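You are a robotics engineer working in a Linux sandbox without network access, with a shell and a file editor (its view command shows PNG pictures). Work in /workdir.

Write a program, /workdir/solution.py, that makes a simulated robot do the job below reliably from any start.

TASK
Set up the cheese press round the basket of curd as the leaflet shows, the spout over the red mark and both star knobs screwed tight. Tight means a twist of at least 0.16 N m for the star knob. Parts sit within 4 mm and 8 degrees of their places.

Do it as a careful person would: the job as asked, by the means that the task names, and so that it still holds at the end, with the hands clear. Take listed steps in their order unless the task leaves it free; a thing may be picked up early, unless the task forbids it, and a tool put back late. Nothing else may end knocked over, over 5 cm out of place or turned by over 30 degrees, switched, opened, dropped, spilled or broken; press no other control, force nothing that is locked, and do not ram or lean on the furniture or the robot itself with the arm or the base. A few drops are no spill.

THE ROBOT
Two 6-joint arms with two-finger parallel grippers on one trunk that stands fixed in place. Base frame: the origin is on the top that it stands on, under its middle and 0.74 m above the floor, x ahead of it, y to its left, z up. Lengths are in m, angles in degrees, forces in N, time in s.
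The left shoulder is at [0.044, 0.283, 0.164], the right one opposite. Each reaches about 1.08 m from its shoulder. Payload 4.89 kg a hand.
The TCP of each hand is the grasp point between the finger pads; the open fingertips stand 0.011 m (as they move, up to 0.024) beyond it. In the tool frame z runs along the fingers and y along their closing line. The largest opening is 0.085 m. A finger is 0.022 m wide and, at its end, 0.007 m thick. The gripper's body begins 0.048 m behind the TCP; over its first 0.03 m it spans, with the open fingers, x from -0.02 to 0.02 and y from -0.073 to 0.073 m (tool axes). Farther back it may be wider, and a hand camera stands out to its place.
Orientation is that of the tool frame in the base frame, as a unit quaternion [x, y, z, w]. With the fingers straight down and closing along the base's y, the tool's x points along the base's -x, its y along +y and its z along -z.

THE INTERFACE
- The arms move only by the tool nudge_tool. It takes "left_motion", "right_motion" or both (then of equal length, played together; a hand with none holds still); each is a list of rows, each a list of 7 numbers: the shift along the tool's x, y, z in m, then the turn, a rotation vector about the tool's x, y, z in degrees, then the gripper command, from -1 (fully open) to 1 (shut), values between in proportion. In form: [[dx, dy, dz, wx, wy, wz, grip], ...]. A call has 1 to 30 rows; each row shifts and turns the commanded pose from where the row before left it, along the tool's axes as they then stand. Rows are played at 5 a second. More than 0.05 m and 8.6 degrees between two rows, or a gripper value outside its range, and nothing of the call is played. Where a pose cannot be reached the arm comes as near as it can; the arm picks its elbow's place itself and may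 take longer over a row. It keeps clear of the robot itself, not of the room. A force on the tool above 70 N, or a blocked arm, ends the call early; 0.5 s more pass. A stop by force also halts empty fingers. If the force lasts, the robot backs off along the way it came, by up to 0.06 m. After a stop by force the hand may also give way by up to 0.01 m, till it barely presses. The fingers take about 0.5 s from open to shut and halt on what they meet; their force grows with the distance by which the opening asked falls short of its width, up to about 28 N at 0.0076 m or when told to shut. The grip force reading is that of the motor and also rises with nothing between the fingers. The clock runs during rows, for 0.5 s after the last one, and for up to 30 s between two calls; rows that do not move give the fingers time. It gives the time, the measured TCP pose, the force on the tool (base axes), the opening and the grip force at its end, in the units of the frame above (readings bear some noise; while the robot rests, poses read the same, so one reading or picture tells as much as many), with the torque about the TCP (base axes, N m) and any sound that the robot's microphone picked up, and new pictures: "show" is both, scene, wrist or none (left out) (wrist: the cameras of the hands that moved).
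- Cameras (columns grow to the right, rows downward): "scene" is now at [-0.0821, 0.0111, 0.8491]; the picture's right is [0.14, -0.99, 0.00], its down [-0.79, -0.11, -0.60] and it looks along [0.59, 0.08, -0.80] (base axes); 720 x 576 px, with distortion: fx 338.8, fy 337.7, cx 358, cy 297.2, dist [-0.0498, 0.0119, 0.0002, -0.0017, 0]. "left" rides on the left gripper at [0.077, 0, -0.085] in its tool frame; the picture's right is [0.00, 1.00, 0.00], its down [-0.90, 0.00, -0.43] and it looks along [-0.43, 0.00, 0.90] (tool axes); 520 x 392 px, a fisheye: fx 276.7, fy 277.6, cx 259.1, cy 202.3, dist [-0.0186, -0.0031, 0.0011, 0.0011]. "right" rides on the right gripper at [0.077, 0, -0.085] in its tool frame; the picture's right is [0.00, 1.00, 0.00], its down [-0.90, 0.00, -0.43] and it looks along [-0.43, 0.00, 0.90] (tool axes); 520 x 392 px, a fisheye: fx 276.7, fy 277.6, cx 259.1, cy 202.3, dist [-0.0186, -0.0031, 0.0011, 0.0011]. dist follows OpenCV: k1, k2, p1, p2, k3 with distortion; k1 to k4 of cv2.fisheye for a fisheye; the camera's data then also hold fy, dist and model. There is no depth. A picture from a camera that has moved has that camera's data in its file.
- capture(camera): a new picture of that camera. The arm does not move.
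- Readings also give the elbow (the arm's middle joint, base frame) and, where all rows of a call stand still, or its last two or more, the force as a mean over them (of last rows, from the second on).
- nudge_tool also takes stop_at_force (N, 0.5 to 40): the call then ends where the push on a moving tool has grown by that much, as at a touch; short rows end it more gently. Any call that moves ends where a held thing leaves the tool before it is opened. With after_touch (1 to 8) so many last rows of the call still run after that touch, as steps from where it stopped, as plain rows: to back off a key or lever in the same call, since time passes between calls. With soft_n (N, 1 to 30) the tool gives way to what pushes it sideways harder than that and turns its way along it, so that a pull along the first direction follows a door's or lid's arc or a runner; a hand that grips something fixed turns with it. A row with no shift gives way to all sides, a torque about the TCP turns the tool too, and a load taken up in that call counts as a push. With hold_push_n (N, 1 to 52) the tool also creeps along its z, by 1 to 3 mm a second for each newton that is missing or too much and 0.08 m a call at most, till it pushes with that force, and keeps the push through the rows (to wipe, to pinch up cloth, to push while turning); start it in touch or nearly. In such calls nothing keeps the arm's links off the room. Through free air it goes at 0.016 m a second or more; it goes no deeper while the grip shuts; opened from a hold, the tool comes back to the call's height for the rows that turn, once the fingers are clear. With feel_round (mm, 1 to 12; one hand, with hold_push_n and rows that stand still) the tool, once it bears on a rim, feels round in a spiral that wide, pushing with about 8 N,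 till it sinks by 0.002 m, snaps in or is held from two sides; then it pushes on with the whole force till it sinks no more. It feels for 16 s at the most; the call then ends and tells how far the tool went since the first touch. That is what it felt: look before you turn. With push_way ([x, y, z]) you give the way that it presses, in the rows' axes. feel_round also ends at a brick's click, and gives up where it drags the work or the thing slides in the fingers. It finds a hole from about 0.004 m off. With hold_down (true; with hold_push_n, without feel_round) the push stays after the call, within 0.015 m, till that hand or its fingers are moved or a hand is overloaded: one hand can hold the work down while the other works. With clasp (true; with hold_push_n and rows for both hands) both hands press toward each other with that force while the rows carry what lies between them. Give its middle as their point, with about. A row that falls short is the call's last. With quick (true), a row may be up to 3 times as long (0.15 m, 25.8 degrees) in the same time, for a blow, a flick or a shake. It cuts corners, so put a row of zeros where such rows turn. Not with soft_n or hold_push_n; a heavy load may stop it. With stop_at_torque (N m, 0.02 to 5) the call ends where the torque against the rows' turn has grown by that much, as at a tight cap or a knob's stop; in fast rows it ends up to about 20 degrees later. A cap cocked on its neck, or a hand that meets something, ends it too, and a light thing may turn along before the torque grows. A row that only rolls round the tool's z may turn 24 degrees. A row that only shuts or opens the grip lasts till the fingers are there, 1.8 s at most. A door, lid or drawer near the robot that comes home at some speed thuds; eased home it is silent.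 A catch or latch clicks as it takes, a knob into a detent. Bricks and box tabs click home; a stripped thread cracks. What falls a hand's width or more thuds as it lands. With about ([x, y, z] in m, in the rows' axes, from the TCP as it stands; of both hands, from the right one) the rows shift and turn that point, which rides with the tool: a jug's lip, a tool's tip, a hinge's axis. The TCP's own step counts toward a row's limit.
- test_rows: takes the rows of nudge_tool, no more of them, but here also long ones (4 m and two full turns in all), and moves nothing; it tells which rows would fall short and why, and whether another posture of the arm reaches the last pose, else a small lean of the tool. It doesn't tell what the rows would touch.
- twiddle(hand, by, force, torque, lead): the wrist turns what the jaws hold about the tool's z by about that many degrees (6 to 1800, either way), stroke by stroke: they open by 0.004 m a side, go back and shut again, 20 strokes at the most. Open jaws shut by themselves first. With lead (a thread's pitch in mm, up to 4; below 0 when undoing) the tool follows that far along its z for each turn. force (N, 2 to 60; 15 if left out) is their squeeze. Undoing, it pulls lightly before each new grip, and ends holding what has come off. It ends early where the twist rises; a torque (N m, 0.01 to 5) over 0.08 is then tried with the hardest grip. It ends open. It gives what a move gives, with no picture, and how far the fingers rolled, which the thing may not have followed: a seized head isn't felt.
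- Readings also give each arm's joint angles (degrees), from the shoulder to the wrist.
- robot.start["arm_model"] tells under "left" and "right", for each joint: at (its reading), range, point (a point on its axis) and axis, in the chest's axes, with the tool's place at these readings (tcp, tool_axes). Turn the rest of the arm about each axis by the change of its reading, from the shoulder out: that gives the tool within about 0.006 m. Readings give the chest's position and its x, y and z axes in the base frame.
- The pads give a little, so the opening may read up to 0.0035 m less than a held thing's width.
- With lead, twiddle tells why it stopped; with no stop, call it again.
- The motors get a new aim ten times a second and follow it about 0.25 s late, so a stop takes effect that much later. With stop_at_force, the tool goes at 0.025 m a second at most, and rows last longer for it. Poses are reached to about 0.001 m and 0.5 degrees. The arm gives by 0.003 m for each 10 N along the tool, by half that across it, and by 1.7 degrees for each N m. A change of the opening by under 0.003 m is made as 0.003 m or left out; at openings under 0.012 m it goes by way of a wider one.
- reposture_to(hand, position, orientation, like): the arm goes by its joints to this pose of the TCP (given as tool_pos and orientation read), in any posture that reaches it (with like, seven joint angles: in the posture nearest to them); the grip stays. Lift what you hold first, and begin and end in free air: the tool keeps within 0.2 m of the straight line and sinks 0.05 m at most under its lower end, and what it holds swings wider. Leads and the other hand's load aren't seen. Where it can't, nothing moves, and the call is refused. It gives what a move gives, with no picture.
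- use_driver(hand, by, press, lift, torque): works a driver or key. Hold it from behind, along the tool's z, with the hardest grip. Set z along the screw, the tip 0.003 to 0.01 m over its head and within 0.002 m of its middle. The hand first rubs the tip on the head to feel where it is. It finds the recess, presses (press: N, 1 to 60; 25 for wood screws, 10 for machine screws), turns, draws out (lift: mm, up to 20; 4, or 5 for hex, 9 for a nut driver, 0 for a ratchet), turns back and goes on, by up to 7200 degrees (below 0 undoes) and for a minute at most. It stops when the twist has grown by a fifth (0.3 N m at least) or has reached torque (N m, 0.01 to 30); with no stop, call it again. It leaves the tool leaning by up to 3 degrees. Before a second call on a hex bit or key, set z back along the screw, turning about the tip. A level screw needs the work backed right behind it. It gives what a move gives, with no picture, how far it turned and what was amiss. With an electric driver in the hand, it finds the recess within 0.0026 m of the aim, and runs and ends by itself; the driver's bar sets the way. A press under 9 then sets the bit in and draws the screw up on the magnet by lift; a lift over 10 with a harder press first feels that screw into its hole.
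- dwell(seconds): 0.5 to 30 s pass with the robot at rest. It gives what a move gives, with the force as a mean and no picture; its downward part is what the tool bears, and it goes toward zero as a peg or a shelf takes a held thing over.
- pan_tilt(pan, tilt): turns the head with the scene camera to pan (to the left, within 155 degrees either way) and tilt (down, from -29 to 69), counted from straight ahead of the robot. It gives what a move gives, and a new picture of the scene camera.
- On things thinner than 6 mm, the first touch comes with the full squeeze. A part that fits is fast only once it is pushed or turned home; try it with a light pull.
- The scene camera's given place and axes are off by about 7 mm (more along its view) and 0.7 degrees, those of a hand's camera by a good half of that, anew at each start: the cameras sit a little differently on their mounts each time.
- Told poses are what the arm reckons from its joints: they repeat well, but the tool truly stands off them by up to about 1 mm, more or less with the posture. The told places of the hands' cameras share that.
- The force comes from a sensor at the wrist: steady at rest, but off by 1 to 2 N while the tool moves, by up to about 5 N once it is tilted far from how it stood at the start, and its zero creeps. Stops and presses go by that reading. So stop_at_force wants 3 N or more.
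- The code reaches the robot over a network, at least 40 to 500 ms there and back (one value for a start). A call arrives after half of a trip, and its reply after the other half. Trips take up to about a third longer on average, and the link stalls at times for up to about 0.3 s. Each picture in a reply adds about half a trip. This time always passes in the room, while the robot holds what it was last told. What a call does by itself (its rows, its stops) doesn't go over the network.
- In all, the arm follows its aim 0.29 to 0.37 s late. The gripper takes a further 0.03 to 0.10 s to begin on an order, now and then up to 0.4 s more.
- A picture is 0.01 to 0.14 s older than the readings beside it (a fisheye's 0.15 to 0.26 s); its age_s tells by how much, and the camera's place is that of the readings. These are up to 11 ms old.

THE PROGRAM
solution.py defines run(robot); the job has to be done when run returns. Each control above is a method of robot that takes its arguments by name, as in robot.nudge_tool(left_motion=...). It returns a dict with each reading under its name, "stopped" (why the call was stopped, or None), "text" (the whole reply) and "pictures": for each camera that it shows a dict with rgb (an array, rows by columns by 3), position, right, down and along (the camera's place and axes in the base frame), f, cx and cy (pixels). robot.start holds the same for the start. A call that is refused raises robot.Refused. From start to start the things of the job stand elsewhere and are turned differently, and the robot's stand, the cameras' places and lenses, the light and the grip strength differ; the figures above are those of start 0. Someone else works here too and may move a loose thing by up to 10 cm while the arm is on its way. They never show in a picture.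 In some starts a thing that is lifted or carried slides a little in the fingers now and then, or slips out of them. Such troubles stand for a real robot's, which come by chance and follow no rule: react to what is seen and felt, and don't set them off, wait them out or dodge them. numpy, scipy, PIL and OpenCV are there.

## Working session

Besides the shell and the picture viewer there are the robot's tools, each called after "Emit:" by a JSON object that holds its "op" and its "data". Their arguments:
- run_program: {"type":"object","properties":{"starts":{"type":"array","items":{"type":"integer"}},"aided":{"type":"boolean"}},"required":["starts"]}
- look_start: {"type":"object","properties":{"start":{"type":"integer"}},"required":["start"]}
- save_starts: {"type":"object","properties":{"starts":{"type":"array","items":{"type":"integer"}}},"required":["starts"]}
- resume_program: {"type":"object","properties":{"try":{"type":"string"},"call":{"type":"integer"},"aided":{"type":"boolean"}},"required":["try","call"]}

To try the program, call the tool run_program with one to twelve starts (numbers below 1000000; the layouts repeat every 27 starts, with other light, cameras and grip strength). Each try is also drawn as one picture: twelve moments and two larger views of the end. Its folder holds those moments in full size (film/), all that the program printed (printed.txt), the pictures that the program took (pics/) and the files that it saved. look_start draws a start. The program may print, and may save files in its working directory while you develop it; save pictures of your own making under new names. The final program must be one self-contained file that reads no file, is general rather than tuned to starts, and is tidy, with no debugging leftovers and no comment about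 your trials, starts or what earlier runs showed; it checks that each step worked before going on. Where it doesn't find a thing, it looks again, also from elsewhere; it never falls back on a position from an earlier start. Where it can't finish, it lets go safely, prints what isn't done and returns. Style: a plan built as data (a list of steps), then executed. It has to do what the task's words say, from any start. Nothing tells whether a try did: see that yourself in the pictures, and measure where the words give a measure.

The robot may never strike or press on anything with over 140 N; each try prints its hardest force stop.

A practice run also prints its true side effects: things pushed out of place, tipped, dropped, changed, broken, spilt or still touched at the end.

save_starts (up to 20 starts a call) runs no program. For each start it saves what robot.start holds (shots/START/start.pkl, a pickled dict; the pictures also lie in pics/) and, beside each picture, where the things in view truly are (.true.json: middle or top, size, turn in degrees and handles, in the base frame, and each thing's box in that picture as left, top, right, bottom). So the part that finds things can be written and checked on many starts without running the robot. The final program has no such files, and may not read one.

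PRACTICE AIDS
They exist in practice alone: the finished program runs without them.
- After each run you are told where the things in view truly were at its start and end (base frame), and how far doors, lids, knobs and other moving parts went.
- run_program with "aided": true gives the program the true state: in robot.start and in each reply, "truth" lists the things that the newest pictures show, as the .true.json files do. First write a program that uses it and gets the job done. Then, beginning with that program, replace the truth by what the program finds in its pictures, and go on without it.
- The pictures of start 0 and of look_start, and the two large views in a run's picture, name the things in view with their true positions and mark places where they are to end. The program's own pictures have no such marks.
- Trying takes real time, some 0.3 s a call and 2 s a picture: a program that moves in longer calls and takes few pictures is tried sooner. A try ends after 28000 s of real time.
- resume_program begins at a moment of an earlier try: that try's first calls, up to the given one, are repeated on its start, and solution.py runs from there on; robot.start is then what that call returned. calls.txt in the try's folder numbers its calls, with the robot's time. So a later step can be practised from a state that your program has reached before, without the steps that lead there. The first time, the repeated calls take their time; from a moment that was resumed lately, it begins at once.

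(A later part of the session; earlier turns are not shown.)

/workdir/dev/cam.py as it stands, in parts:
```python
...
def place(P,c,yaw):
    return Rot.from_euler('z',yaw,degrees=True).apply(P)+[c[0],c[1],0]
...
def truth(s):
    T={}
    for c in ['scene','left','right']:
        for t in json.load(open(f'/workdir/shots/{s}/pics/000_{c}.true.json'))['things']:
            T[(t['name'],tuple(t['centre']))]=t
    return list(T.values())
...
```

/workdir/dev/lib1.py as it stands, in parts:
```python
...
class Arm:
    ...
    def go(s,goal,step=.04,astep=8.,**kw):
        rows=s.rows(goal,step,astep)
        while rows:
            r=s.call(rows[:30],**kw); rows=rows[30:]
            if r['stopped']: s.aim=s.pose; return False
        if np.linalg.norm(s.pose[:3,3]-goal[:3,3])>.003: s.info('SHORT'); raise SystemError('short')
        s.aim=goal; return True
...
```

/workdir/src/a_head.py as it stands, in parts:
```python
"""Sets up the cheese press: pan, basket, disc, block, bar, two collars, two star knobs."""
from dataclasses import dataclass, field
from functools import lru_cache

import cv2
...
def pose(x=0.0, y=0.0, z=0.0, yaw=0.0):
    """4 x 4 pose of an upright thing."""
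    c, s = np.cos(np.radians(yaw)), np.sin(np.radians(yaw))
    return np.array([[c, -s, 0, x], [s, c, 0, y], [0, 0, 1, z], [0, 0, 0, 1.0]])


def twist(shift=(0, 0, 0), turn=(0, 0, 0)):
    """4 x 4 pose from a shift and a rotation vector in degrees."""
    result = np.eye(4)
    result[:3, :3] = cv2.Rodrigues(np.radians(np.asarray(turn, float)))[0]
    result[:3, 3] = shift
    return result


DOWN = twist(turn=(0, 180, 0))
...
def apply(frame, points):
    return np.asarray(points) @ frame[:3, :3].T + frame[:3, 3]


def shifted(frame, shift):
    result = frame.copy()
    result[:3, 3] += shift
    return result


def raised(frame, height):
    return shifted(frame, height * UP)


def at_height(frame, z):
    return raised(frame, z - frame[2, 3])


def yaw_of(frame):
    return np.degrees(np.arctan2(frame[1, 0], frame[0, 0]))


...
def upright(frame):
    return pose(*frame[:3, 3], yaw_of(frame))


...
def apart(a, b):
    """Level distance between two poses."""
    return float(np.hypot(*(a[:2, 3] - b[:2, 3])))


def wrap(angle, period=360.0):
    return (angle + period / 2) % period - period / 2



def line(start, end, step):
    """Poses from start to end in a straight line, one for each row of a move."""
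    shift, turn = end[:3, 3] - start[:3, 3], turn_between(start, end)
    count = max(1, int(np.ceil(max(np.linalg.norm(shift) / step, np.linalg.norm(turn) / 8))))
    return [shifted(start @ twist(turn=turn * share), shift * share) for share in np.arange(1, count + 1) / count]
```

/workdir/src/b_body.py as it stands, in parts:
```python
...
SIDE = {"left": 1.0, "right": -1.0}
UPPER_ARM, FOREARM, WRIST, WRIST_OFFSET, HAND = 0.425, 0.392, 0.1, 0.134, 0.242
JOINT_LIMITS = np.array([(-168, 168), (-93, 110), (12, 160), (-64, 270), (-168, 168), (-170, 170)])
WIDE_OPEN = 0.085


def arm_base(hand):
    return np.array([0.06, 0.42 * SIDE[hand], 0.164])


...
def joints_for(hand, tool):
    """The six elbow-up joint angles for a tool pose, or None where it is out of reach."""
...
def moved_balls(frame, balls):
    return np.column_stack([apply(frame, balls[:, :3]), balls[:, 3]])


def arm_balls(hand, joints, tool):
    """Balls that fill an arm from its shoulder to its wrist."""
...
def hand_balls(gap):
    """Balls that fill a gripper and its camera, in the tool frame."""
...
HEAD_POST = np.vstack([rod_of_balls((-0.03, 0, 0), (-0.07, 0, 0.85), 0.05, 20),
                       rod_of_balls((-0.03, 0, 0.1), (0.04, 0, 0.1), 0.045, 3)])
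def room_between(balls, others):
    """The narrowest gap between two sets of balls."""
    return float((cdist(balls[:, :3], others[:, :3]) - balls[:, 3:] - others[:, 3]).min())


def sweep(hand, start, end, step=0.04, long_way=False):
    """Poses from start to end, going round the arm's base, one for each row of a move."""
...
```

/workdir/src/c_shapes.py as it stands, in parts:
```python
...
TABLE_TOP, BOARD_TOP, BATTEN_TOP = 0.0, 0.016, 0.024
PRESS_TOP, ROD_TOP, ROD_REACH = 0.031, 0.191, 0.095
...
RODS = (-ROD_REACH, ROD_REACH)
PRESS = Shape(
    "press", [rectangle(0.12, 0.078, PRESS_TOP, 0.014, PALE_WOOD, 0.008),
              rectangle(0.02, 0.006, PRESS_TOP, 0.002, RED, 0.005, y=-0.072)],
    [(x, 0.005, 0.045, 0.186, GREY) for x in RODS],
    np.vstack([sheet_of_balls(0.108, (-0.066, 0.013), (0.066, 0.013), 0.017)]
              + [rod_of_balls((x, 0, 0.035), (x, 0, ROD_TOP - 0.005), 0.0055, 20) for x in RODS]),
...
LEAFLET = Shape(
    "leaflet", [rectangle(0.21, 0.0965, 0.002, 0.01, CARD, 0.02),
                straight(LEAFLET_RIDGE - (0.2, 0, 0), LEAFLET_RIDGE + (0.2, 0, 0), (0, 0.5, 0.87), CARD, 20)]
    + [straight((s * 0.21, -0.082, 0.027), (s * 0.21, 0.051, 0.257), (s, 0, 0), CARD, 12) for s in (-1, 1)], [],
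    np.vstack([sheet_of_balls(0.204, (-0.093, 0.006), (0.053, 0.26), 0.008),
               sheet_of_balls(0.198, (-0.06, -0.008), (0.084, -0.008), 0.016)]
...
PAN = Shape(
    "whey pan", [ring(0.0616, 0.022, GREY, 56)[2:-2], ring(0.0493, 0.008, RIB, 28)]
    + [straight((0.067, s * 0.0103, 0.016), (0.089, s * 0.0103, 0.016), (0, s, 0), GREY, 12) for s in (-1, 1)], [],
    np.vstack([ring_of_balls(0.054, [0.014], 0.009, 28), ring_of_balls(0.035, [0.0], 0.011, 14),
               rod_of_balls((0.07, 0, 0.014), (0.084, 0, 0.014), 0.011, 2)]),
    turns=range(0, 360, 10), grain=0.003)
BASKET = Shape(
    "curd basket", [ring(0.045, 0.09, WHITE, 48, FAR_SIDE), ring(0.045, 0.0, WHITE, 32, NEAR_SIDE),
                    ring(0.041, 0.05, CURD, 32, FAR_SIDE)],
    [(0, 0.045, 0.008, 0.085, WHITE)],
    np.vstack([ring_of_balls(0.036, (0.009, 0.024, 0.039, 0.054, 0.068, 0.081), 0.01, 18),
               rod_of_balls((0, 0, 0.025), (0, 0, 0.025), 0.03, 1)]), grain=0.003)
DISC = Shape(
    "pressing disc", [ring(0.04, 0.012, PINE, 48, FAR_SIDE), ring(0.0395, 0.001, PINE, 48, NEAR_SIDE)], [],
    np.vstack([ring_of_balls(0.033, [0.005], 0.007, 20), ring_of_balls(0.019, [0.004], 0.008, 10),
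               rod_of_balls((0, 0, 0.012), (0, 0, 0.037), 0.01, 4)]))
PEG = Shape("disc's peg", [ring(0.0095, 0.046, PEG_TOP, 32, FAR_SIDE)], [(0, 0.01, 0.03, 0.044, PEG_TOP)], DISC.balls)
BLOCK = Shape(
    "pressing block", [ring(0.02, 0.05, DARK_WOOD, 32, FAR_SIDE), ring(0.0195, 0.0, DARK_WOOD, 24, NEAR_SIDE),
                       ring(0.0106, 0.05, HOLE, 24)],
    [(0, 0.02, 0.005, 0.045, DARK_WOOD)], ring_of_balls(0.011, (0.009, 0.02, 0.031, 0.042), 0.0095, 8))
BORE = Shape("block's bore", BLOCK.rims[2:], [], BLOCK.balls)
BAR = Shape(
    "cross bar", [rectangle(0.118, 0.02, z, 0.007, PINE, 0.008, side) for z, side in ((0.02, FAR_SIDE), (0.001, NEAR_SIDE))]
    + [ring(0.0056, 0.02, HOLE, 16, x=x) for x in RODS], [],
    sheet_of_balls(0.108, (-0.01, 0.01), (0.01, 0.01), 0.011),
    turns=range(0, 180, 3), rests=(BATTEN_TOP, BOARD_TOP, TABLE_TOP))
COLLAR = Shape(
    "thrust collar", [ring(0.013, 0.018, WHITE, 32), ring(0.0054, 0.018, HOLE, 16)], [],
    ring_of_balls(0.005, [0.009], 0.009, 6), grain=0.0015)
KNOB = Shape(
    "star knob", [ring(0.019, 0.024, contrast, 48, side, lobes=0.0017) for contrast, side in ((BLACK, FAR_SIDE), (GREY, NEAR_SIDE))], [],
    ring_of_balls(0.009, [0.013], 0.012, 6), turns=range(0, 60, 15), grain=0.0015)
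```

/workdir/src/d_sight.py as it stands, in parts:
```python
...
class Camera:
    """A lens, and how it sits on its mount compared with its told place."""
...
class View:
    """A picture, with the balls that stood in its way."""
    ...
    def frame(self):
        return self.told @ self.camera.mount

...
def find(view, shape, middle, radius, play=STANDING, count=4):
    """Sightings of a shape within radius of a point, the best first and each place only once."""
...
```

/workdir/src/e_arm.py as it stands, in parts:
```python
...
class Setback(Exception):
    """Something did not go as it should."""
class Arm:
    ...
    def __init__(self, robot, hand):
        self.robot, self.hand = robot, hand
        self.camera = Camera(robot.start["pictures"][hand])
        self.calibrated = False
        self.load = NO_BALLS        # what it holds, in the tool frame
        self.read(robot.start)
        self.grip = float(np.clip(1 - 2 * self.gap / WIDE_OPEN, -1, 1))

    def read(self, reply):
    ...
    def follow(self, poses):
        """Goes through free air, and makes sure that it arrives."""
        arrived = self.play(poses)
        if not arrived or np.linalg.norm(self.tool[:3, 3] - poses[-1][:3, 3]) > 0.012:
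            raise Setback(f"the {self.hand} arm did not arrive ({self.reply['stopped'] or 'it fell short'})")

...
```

```bash
cd /workdir; cat >> src/c_shapes.py <<'E'


@dataclass(eq=False)
class Part:
    """How a shape is taken and where on the press it belongs."""
    shape: Shape
    seated: Shape               # what shows of it once it is in place
    grasps: list                # tool poses in its frame
    width: float                # the opening that reads while it is held
    opening: float              # the opening with which the fingers come and go
    entry: float                # the height of its foot where it starts to go in
    seat: float                 # the height of its foot once it is in
    slack: float                # how far off it may be and still go in
    spins: tuple = range(0, 360, 30)    # the yaws, from the press's, at which it may sit
    roll: float = 0.0           # the best roll of the wrist for setting it down
    overtravel: float = 0.003   # how far below its seat it is aimed


def rim_grasps(radius, z, angles):
    return [pose(yaw=angle) @ pose(radius, 0, z, flip) @ DOWN for angle in angles for flip in (90, -90)]


def middle_grasps(z, step):
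    return [pose(0, 0, z, yaw) @ DOWN for yaw in range(0, 360, step)]


PARTS = {part.shape: part for part in (
    Part(PAN, PAN, rim_grasps(0.0603, 0.036, (35, 145, 160, 180, 200, 215, 325)), 0.0044, 0.022,
         entry=PRESS_TOP, seat=0.027, slack=0.002, spins=(-90,)),
    Part(BASKET, BASKET, rim_grasps(0.0435, 0.088, range(0, 360, 30)), 0.0052, 0.028,
         entry=0.049, seat=0.031, slack=0.002),
    Part(DISC, PEG, middle_grasps(0.049, 30), 0.02, 0.036, entry=0.121, seat=0.081, slack=0.0018),
    Part(BLOCK, BORE, middle_grasps(0.054, 30), 0.0396, 0.055, entry=0.127, seat=0.093, slack=0.001),
    Part(BAR, BAR, middle_grasps(0.025, 180), 0.04, 0.06, entry=ROD_TOP, seat=0.143, slack=0.001, spins=(0, 180)),
    Part(COLLAR, COLLAR, middle_grasps(0.0265, 30), 0.026, 0.044, entry=ROD_TOP, seat=0.163, slack=0.0008,
         overtravel=-0.0005),
    Part(KNOB, KNOB, middle_grasps(0.03, 60), 0.0344, 0.055, entry=ROD_TOP, seat=ROD_TOP, slack=0.0015,
         spins=range(0, 360, 15), roll=150))}
E
cat > src/f_bench.py <<'E'


# ---------------------------------------------------------------- what stands where, and the ways between

HOVER = 0.045           # how far a hand stands back before it takes something
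OVER_RODS = 0.215       # the height of a carried part's foot over the press
SURE = 0.65             # the quality from which a sighting is believed


@dataclass(eq=False)
class Thing:
    shape: Shape
    frame: np.ndarray

    def balls(self):
        return moved_balls(self.frame, self.shape.balls)


@dataclass
class Way:
    """How to take a part and put it in its place."""
    arm: Arm
    grasp: np.ndarray
    lean: float
    spin: float
    score: float

    def tool_at(self, frame):
        return frame @ self.grasp @ twist(turn=(self.lean, 0, 0))


def backed(tool, distance):
    return tool @ twist((0, 0, -distance))


def balls_of(things):
    return np.vstack([NO_BALLS] + [thing.balls() for thing in things])


def facing(hand, point, z, roll=0.0):
    """The fingers straight down over a point, the wrist rolled that far from its middle."""
    x, y = np.subtract(point[:2], arm_base(hand)[:2])
    heading = np.arctan2(y, x) + SIDE[hand] * np.arcsin(min(1.0, WRIST_OFFSET / np.hypot(x, y)))
    return pose(point[0], point[1], z, np.degrees(heading) + roll) @ DOWN


def roll_of(hand, tool):
    return wrap(yaw_of(tool @ DOWN) - yaw_of(facing(hand, tool[:2, 3], 0) @ DOWN))


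def within_reach(hand, tool):
    """The pose, drawn toward the arm's base as far as it takes to reach it."""
    inward = (arm_base(hand) - tool[:3, 3]) * (1, 1, 0)
    for distance in np.arange(0, np.linalg.norm(inward) - 0.55, 0.006):
        nearer = shifted(tool, inward * distance / np.linalg.norm(inward))
        if joints_for(hand, nearer) is not None:
            return nearer
    return tool


def room(hand, tool, obstacles, gap=WIDE_OPEN, load=NO_BALLS):
    """The room to spare round an arm at a tool pose; below 0 where it cannot be there."""
    joints = joints_for(hand, tool)
    if joints is None:
        return -1.0
    links = arm_balls(hand, joints, tool)
    gripper = moved_balls(tool, np.vstack([hand_balls(round(gap, 3)), load]))
    return min(room_between(links, obstacles) - 0.008, room_between(gripper, obstacles) - 0.002,
               room_between(gripper, links[:SHOULDER_BALLS]) - 0.015)


class Bench:
    """What the robot knows of its workplace."""

    def __init__(self, robot):
        self.robot = robot
        self.arms = [Arm(robot, hand) for hand in SIDE]
        self.head = Camera(robot.start["pictures"]["scene"])
        self.working = None         # the arm for which the other has made way
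        self.press = self.leaflet = self.leaflet_home = None
        self.wanted = []            # shape and x on the press of the parts still to be put
        self.loose = []             # parts that have been seen and are not yet on the press
        self.stack = []             # parts on the press, with frames counted from the press's

    def other(self, arm):
        return self.arms[1 - self.arms.index(arm)]

    def stacked(self):
        return moved_balls(self.press.frame, balls_of(self.stack))

    def furniture(self):
        """What is in an arm's way everywhere."""
        return np.vstack([HEAD_POST, balls_of(thing for thing in (self.press, self.leaflet) if thing)])

    def obstacles(self, but=None):
        return np.vstack([self.furniture(), self.stacked(), balls_of(thing for thing in self.loose if thing is not but)])

    def seat_of(self, shape, x):
        """A part's place in the press's frame: on a rod, or in line with the part below it."""
        middle = self.stack[-1].frame[:2, 3] if shape in (BASKET, DISC, BLOCK) and self.stack else (x, 0)
        return pose(*middle, PARTS[shape].seat)

    # ------------------------------------------------------------ moving about

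    def route(self, arm, goal):
        """Poses that lead clear of everything to the goal, or None."""
        obstacles = np.vstack([self.obstacles(), self.other(arm).balls() + (0, 0, 0, 0.015)])

        def spare(tool):
            return room(arm.hand, tool, obstacles, arm.gap, arm.load)

        start = arm.tool
        if spare(goal) < 0:
            return None
        needed = min(0.015, spare(start) - 0.003, spare(goal) - 0.003)
        for height in (0.0, 0.26, 0.31, 0.37, 0.45)[apart(start, goal) > 0.12:]:
            rise, drop = (within_reach(arm.hand, at_height(end, max(height, end[2, 3]))) for end in (start, goal))
            for long_way in (False, True):
                poses = line(start, rise, 0.03) + sweep(arm.hand, rise, drop, 0.035, long_way) + line(drop, goal, 0.03)
                poses = [within_reach(arm.hand, tool) for tool in poses]
                rolls = [roll_of(arm.hand, tool) for tool in [start] + poses]
                if np.abs(np.diff(rolls)).max() < 90 and all(spare(tool) > max(needed, -0.5) for tool in poses):
                    return [tool for a, b in zip([start] + poses, poses) for tool in line(a, b, 0.045)]
        return None

    def travel(self, arm, *goals):
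        """Goes to the first of the goals to which there is a clear way."""
        self.take_turn(arm)
        for goal in goals:
            poses = self.route(arm, goal)
            if poses:
                return arm.follow(poses)
        raise Setback(f"the {arm.hand} arm finds no clear way")

    def take_turn(self, arm):
        """Has the other arm make way."""
        if self.working is not arm:
            spots = apply(self.press.frame, [(x, 0, 0) for x in np.arange(-0.4, 0.41, 0.1)])
            tools = [within_reach(arm.hand, facing(arm.hand, spot, z)) for spot in spots for z in (0.05, 0.3)]
            postures = [(joints_for(arm.hand, tool), tool) for tool in tools]
            self.park(self.other(arm), np.vstack([arm_balls(arm.hand, *p) for p in postures if p[0] is not None]))
            self.working = arm

    def park(self, arm, busy):
        """Folds an arm up high, away from the balls busy and from where the leaflet stands or has to go."""
        base, spots = arm_base(arm.hand), []
        now = np.degrees(np.arctan2(*(arm.tool[:3, 3] - base)[1::-1]))
        stands = np.vstack([self.furniture(), balls_of([self.leaflet_home] if self.leaflet_home else [])])
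        for swing, radius, z in product(range(-100, 101, 10), (0.3, 0.4), (0.45, 0.6)):
            tool = facing(arm.hand, apply(pose(*base, now + swing), (radius, 0, 0)), z)
            joints = joints_for(arm.hand, tool)
            if joints is not None and abs(joints[0]) < 75:
                clear = min(room_between(arm_balls(arm.hand, joints, tool), busy) / 0.15,
                            room(arm.hand, tool, stands) / 0.025, 1.0)
                spots.append((clear - 0.001 * abs(swing) - 0.1 * (z - radius), tool))
        for _, tool in sorted(spots, key=lambda spot: -spot[0]):
            poses = self.route(arm, tool)
            if poses:
                return arm.follow(poses)

    def lookouts(self, arm, point, z, rolls=(0, 45, -45, 90, -90)):
        """Poses from which a hand's camera sees a point: over it, else nearer to the press."""
        return [within_reach(arm.hand, facing(arm.hand, (1 - share) * point[:2] + share * self.press.frame[:2, 3], z, roll))
                for share in (0, 0.25, 0.5, 0.75) for roll in rolls]

    # ------------------------------------------------------------ choosing a hand and a grasp

    def best_way(self, thing, x, arms=None):
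        """The roomiest way to bring a thing to x on the press, or None."""
        part, target = PARTS[thing.shape], self.press.frame @ self.seat_of(thing.shape, x)
        round_thing = self.obstacles(but=thing)
        round_seat = np.vstack([HEAD_POST, balls_of([self.leaflet] if self.leaflet else []),
                                moved_balls(self.press.frame, PRESS.balls[PRESS.balls[:, 2] > 0.05])
                                if part.entry < ROD_TOP else NO_BALLS])
        ways = []
        for arm in arms or self.arms:
            known = {}

            def at_seat(tool):
                key = (np.round(tool, 3) + 0.0).tobytes()
                if key not in known:
                    spare = min(room(arm.hand, raised(tool, lift), round_seat, part.opening)
                                for lift in (0, OVER_RODS - part.seat))
                    known[key] = min(spare, 0.02) - 2e-5 * abs(roll_of(arm.hand, tool) - part.roll) * (spare > 0)
                return known[key]

            for grasp in part.grasps:
                for lean in (0, 7, -7, 14, -14)[:5 if part.width > 0.01 else 1]:
                    way = Way(arm, grasp, lean, 0, 0)
                    tool = way.tool_at(thing.frame)
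                    spare = min(room(arm.hand, backed(tool, back), round_thing, part.opening) for back in (0, HOVER))
                    if spare > 0:
                        seat, way.spin = max((at_seat(target @ pose(yaw=spin) @ grasp), spin) for spin in part.spins)
                        way.score = (min(spare, 0.02) + seat - 0.001 * abs(lean) - 1e-5 * abs(roll_of(arm.hand, tool))
                                     + 0.004 * (arm is self.working))
                        ways += [way] * (seat > 0)
                        break
        return max(ways, key=lambda way: way.score, default=None)

    # ------------------------------------------------------------ keeping track of things

    def head_view(self):
        picture = self.robot.capture(camera="scene")["pictures"]["scene"]
        return View(self.head, picture, np.vstack([arm.balls() for arm in self.arms]))

    def refit_press(self, views, screens=NO_BALLS):
        """Measures the press anew, for it may have been nudged."""
        screens = np.vstack([screens, self.stacked()])
        seen = fit(PRESS, self.press.frame, views, 0.005, screens=screens)
        if seen.quality < 0.5:
            seen = fit(PRESS, find(views[0], PRESS, self.press.frame[:2, 3], 0.13)[0].frame, views, 0.005, screens=screens)
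        if seen.quality < 0.5:
            raise Setback("the press is not to be seen")
        self.press.frame = at_height(upright(seen.frame), TABLE_TOP)

    def note(self, view, middle, radius):
        """Looks round a point for the loose parts that are missing, or gone from where they were."""
        fixed = np.vstack([self.furniture(), self.stacked()])
        gone = []
        for thing in self.loose:
            seen = fit(thing.shape, thing.frame, [view], 0.008, screens=self.obstacles(but=thing))
            if seen.shown > 0.7 and (seen.quality < 0.5 or apart(seen.frame, thing.frame) > 0.015):
                gone.append(thing)
        counts = Counter(shape for shape, _ in self.wanted)
        sought = {thing.shape for thing in gone} | set(counts - Counter(thing.shape for thing in self.loose))
        found = [(seen.quality, Thing(shape, upright(seen.frame))) for shape in PARTS if shape in sought
                 for seen in find(view, shape, middle, radius) if seen.quality > SURE and seen.shown > 0.6]
        for _, new in sorted(found, key=lambda item: -item[0]):
            if room_between(new.balls(), np.vstack([fixed, balls_of(t for t in self.loose if t not in gone)])) < -0.008:
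                continue
            if sum(thing.shape is new.shape for thing in self.loose) < counts[new.shape]:
                self.loose.append(new)
            elif moved := [thing for thing in gone if thing.shape is new.shape]:
                old = min(moved, key=lambda thing: apart(thing.frame, new.frame))
                old.frame = new.frame
                gone.remove(old)
        return gone
E
python - <<'E'
p='/workdir/src/a_head.py'; s=open(p).read()
s=s.replace("from dataclasses import dataclass, field\nfrom functools import lru_cache\n","from collections import Counter\nfrom dataclasses import dataclass\nfrom functools import lru_cache\nfrom itertools import product\n")
open(p,'w').write(s)
p='/workdir/src/b_body.py'; s=open(p).read()
s=s.replace("WIDE_OPEN = 0.085\n","WIDE_OPEN = 0.085\nSHOULDER_BALLS = 26     # so many of an arm's balls are its shoulder and upper arm\n")
open(p,'w').write(s)
E
cat > dev/p1.py <<'E'
exec(open('v0.py').read())
for f in ('e_arm','f_bench'): exec(compile(open(f'/workdir/src/{f}.py').read(),f,'exec'))
class Fake:
    def __init__(s,st): s.start=st
NAMES={'pan':PAN,'basket':BASKET,'disc':DISC,'block':BLOCK,'cross':BAR,'collar':COLLAR,'knob':KNOB}
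LEAF={4:(.19,.215,47),10:(.21,.115,87),25:(.233,-.332,90.4)}
def world(s):
    st=start(s); T=truth(s); b=Bench(Fake(st))
    for t in T:
        F=pose(*t['centre'][:2],t['foot_top_z'][0],t['yaw'])
        if 'base' in t['name']: b.press=Thing(PRESS,F)
        if 'leaflet' in t['name']: b.leaflet=Thing(LEAFLET,F)
        for n,sh in NAMES.items():
            if n in t['name'] and 'laundry' not in t['name']:
                b.loose.append(Thing(sh,F@pose(yaw=-90)@pose(-.0155) if sh is PAN else F))
    if s in LEAF: x,y,w=LEAF[s]; b.leaflet=Thing(LEAFLET,pose(x,y,0,w))
    b.leaflet_home=Thing(LEAFLET,b.leaflet.frame); return b
if __name__=='__main__':
  for s in range(27):
    b=world(s); t0=time.time(); o=[]
    for sh in PARTS:
        for k,t in enumerate([t for t in b.loose if t.shape is sh]):
            w=b.best_way(t,RODS[k] if sh in(COLLAR,KNOB) else 0); o.append(sh.name.split()[-1]+':'+(f'{w.arm.hand[0]}{w.lean or ""} {w.score*1000:.0f}' if w else 'NONE'))
    print(s,'%.1f'%(time.time()-t0),' '.join(o))
E
cd dev; python p1.py
```

```text
Traceback (most recent call last):
  File "/workdir/dev/p1.py", line 23, in <module>
    w=b.best_way(t,RODS[k] if sh in(COLLAR,KNOB) else 0); o.append(sh.name.split()[-1]+':'+(f'{w.arm.hand[0]}{w.lean or ""} {w.score*1000:.0f}' if w else 'NONE'))
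  File "f_bench", line 196, in best_way
TypeError: can't multiply sequence by non-int of type 'numpy.bool'
```

```bash
cd /workdir; python - <<'E'
p='/workdir/src/f_bench.py'; s=open(p).read()
s=s.replace("                        ways += [way] * (seat > 0)\n","                        if seat > 0:\n                            ways.append(way)\n")
open(p,'w').write(s)
E
cd dev; python p1.py
```

```text
0 1.1 pan:r 38 basket:r 39 disc:NONE block:r7 32 bar:NONE collar:r 40 collar:r 39 knob:r 37 knob:r 40
1 0.8 pan:r 30 basket:r 40 disc:r 39 block:r 40 bar:r-7 32 collar:l 40 collar:l 40 knob:r 39 knob:r 40
2 0.9 pan:l 37 basket:r 40 disc:r 40 block:r 40 bar:r7 32 collar:l 40 collar:r 34 knob:r 38 knob:r 40
3 0.8 pan:r 31 basket:r 40 disc:r 39 block:r 40 bar:r 39 collar:l 40 collar:l 40 knob:r 38 knob:r 40
4 0.8 pan:r 30 basket:r 40 disc:r 40 block:r 40 bar:r-7 32 collar:l 40 collar:l 40 knob:r 39 knob:r 40
5 0.8 pan:r 30 basket:r 40 disc:r 40 block:r 40 bar:r-7 32 collar:l 40 collar:l 40 knob:l 33 knob:r 40
6 0.7 pan:r 30 basket:r 40 disc:r 39 block:r 40 bar:r 39 collar:l 40 collar:l 40 knob:r 38 knob:r 40
7 0.9 pan:r 31 basket:r 39 disc:r 40 block:r 40 bar:r 39 collar:l 40 collar:l 35 knob:r 38 knob:r 40
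8 0.8 pan:r 38 basket:l 39 disc:NONE block:r-7 28 bar:NONE collar:l 40 collar:l 40 knob:r 38 knob:r 22
9 1.0 pan:r 30 basket:r 40 disc:r 39 block:r 40 bar:r 39 collar:r 39 collar:NONE knob:r 38 knob:r 40
10 0.8 pan:r 38 basket:r 39 disc:NONE block:r-7 28 bar:NONE collar:r 40 collar:l 40 knob:r 38 knob:r7 24
11 0.9 pan:r 31 basket:r 40 disc:r 39 block:r 40 bar:r7 32 collar:l 40 collar:r 39 knob:r 39 knob:r 40
12 0.8 pan:r 30 basket:r 40 disc:r 39 block:r 40 bar:r-7 32 collar:l 40 collar:l 40 knob:r 38 knob:r 40
13 0.9 pan:r 38 basket:r 40 disc:NONE block:r 36 bar:NONE collar:r 40 collar:l 40 knob:r 38 knob:r 40
14 0.8 pan:r 30 basket:r 40 disc:r 39 block:r 40 bar:r 39 collar:l 40 collar:l 40 knob:r 39 knob:r 40
15 0.8 pan:l 36 basket:r 40 disc:r 39 block:r 40 bar:r 39 collar:l 40 collar:r 40 knob:r 38 knob:r 40
16 0.9 pan:r 38 basket:r 39 disc:NONE block:r-7 32 bar:NONE collar:r 40 collar:l 40 knob:r 37 knob:r 40
17 0.8 pan:r 30 basket:r 40 disc:r 39 block:r 40 bar:r-7 32 collar:l 40 collar:l 40 knob:r 38 knob:r 40
18 0.8 pan:r 30 basket:r 40 disc:r 39 block:r 40 bar:r 39 collar:l 40 collar:l 40 knob:r 38 knob:r 40
19 0.8 pan:r 38 basket:l 40 disc:NONE block:r14 25 bar:NONE collar:r 40 collar:l 40 knob:l 37 knob:l 25
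20 0.9 pan:r 31 basket:r 40 disc:r 40 block:r 40 bar:r7 32 collar:l 40 collar:r 39 knob:r 39 knob:r 40
21 0.9 pan:l 37 basket:r 40 disc:r 39 block:r 40 bar:r7 32 collar:l 40 collar:l 39 knob:r 38 knob:r 40
22 0.9 pan:r 31 basket:r 40 disc:r 40 block:r 40 bar:r7 32 collar:l 40 collar:r 38 knob:r 39 knob:r 40
23 0.9 pan:l 34 basket:r 40 disc:r 39 block:r 40 bar:r-7 32 collar:l 40 collar:l 40 knob:r 38 knob:r 40
24 0.8 pan:r 31 basket:r 40 disc:r 39 block:r 40 bar:r-7 32 collar:l 40 collar:l 40 knob:r 38 knob:r 40
25 0.6 pan:NONE basket:NONE disc:r 40 block:r 40 bar:r 38 collar:NONE collar:NONE knob:r 31 knob:l 40
26 1.0 pan:r 38 basket:r 39 disc:NONE block:r7 19 bar:NONE collar:r 40 collar:r 39 knob:r 37 knob:r 30
```

```bash
cd /workdir/dev; cat > p2.py <<'E'
exec(open('p1.py').read().split("if __name__")[0])
for s in (9,7,2,1):
  b=world(s)
  for t in [t for t in b.loose if t.shape in (COLLAR,PAN)]:
    part=PARTS[t.shape]; print(s,t.shape.name,t.frame[:3,3]); o=[]
    for g in part.grasps:
        tool=t.frame@g; j=joints_for('right',tool)
        if j is None: o.append('x'); continue
        links=arm_balls('right',j,tool); gr=moved_balls(tool,hand_balls(part.opening))
        o.append('%d/%d/%d/%d/%d'%tuple(1000*np.array([room_between(links,HEAD_POST),room_between(links,b.leaflet.balls()),room_between(gr,HEAD_POST),room_between(gr,balls_of(x for x in b.loose if x is not t)),room_between(gr,links[:26])])))
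    print('   ',o, joints_for('right',facing('right',t.frame[:2,3],.0425)))
    if t.shape is PAN:
        print('  seat',['%d'%(1000*room('right',b.press.frame@pose(0,0,.027,-90)@g,moved_balls(b.press.frame,PRESS.balls[PRESS.balls[:, 2] > 0.05]),.022)) for g in part.grasps])
  for x in RODS: print('  rod',[('%d'%(1000*room(h,facing(h,apply(b.press.frame,[x,0,0]),.19),b.leaflet.balls(),.04))) for h in SIDE])
E
python p2.py
```

```text
9 whey pan [ 0.1929 -0.3118  0.016 ]
    ['161/253/208/59/59', '161/253/189/59/22', 'x', 'x', 'x', 'x', 'x', 'x', 'x', 'x', 'x', 'x', '165/247/274/125/63', '165/247/237/105/63'] None
  seat ['12', '-24', '-24', '12', '0', '30', '-1000', '32', '30', '0', '12', '-24', '-24', '12']
9 thrust collar [ 0.211 -0.156  0.016]
    ['155/219/121/6/114', '155/219/127/-1/131', '155/219/139/8/156', '155/219/133/27/154', '155/219/137/26/163', '155/219/130/23/156', 'x', '155/219/127/-1/162', '155/219/107/8/156', '155/219/90/6/154', '155/219/101/3/143', '155/219/130/9/118'] [ 34.0898 -11.3711 150.4406 139.0694  90.       0.    ]
9 thrust collar [ 0.164 -0.105  0.016]
    ['92/159/53/-10/144', '92/159/58/-23/151', '92/159/74/-12/177', '92/159/66/-20/184', '92/159/70/-14/188', '92/159/64/-10/190', 'x', '92/159/58/-23/187', '92/159/46/-12/190', '92/159/24/-20/184', '92/159/34/-14/188', '92/159/64/-10/157'] [ 47.9036  -6.2856 146.6636 140.378   90.       0.    ]
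  rod ['90', '218']
  rod ['50', '207']
7 whey pan [ 0.1778 -0.3017  0.016 ]
    ['162/255/185/58/54', '162/255/178/27/17', 'x', 'x', 'x', 'x', 'x', 'x', 'x', 'x', 'x', 'x', '163/244/251/117/57', '163/244/212/98/57'] None
  seat ['12', '-24', '-24', '12', '0', '30', '32', '32', '-1000', '0', '12', '-24', '-24', '12']
7 thrust collar [ 0.182 -0.146  0.016]
    ['129/195/94/20/110', '129/195/103/15/126', '129/195/109/11/151', '129/195/106/23/149', '129/195/113/35/158', '129/195/99/24/151', 'x', '129/195/103/15/157', '129/195/73/11/151', '129/195/63/23/149', '129/195/82/8/139', '129/195/99/3/113'] [ 39.4623 -12.2199 151.003  138.7831  90.      -0.    ]
7 thrust collar [ 0.129 -0.1    0.016]
    ['67/136/24/6/139', '67/136/37/5/146', '67/136/42/-3/171', '67/136/39/-12/179', '67/136/47/-2/183', '67/136/29/17/185', 'x', '67/136/37/16/183', '67/136/8/-3/186', '67/136/-1/-12/179', '67/136/24/-2/183', '67/136/29/4/153'] [ 53.6684  -7.0412 147.2703 140.2292  90.       0.    ]
  rod ['101', '171']
  rod ['46', '221']
2 whey pan [ 0.1927 -0.2464  0.016 ]
    ['168/245/148/45/120', '168/245/135/15/86', 'x', 'x', 'x', 'x', 'x', 'x', 'x', 'x', 'x', 'x', '162/267/215/96/114', '162/267/177/92/114'] None
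  seat ['12', '-24', '-24', '12', '0', '30', '-1000', '32', '30', '0', '12', '-24', '-24', '12']
2 thrust collar [ 0.185 -0.09   0.016]
    ['99/165/61/13/166', '99/165/66/24/181', '99/165/81/20/210', '99/165/74/24/207', '99/165/77/35/214', '99/165/71/24/210', 'x', '99/165/66/24/214', '99/165/52/20/210', '99/165/31/24/207', '99/165/42/26/200', '99/165/71/7/173'] [ 46.9369  -2.8405 143.6867 140.8462  90.      -0.    ]
2 thrust collar [ 0.129 -0.048  0.016]
    ['40/106/-7/4/194', '40/106/-2/8/200', '40/106/16/25/225', '40/106/11/12/234', '40/106/13/16/237', '40/106/7/24/241', 'x', '40/106/-2/24/237', '40/106/3/25/241', '40/106/-25/12/234', '40/106/-15/16/237', '40/106/7/23/208'] [ 58.7491   0.9281 140.0262 140.9543  90.      -0.    ]
  rod ['62', '229']
  rod ['18', '226']
1 whey pan [ 0.1931 -0.2917  0.016 ]
    ['162/279/201/45/87', '162/279/167/15/57', 'x', 'x', 'x', 'x', 'x', 'x', 'x', 'x', 'x', 'x', '164/266/271/96/69', '164/266/239/93/69'] None
  seat ['12', '-24', '-24', '12', '0', '30', '-1000', '32', '30', '0', '12', '-24', '-24', '12']
1 thrust collar [ 0.236 -0.142  0.016]
    ['165/207/135/13/140', '165/207/133/24/151', '165/207/144/21/179', '165/207/145/25/181', '165/207/143/36/186', '165/207/151/25/186', 'x', '165/207/133/24/186', '165/207/136/21/186', '165/207/106/25/181', '165/207/101/26/181', '165/207/124/7/151'] [ 33.6296  -6.7497 147.0382 140.2885  90.      -0.    ]
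1 thrust collar [ 0.196 -0.084  0.016]
    ['105/146/74/4/178', '105/146/67/8/180', '105/146/76/25/202', '105/146/85/12/218', '105/146/80/16/218', '105/146/86/25/226', '105/146/74/23/218', '105/146/67/24/219', '105/146/76/25/227', '105/146/51/12/218', '105/146/37/16/218', '105/146/55/23/197'] [ 46.2682  -1.3775 142.3162 140.9387  90.       0.    ]
  rod ['91', '226']
  rod ['45', '254']
```

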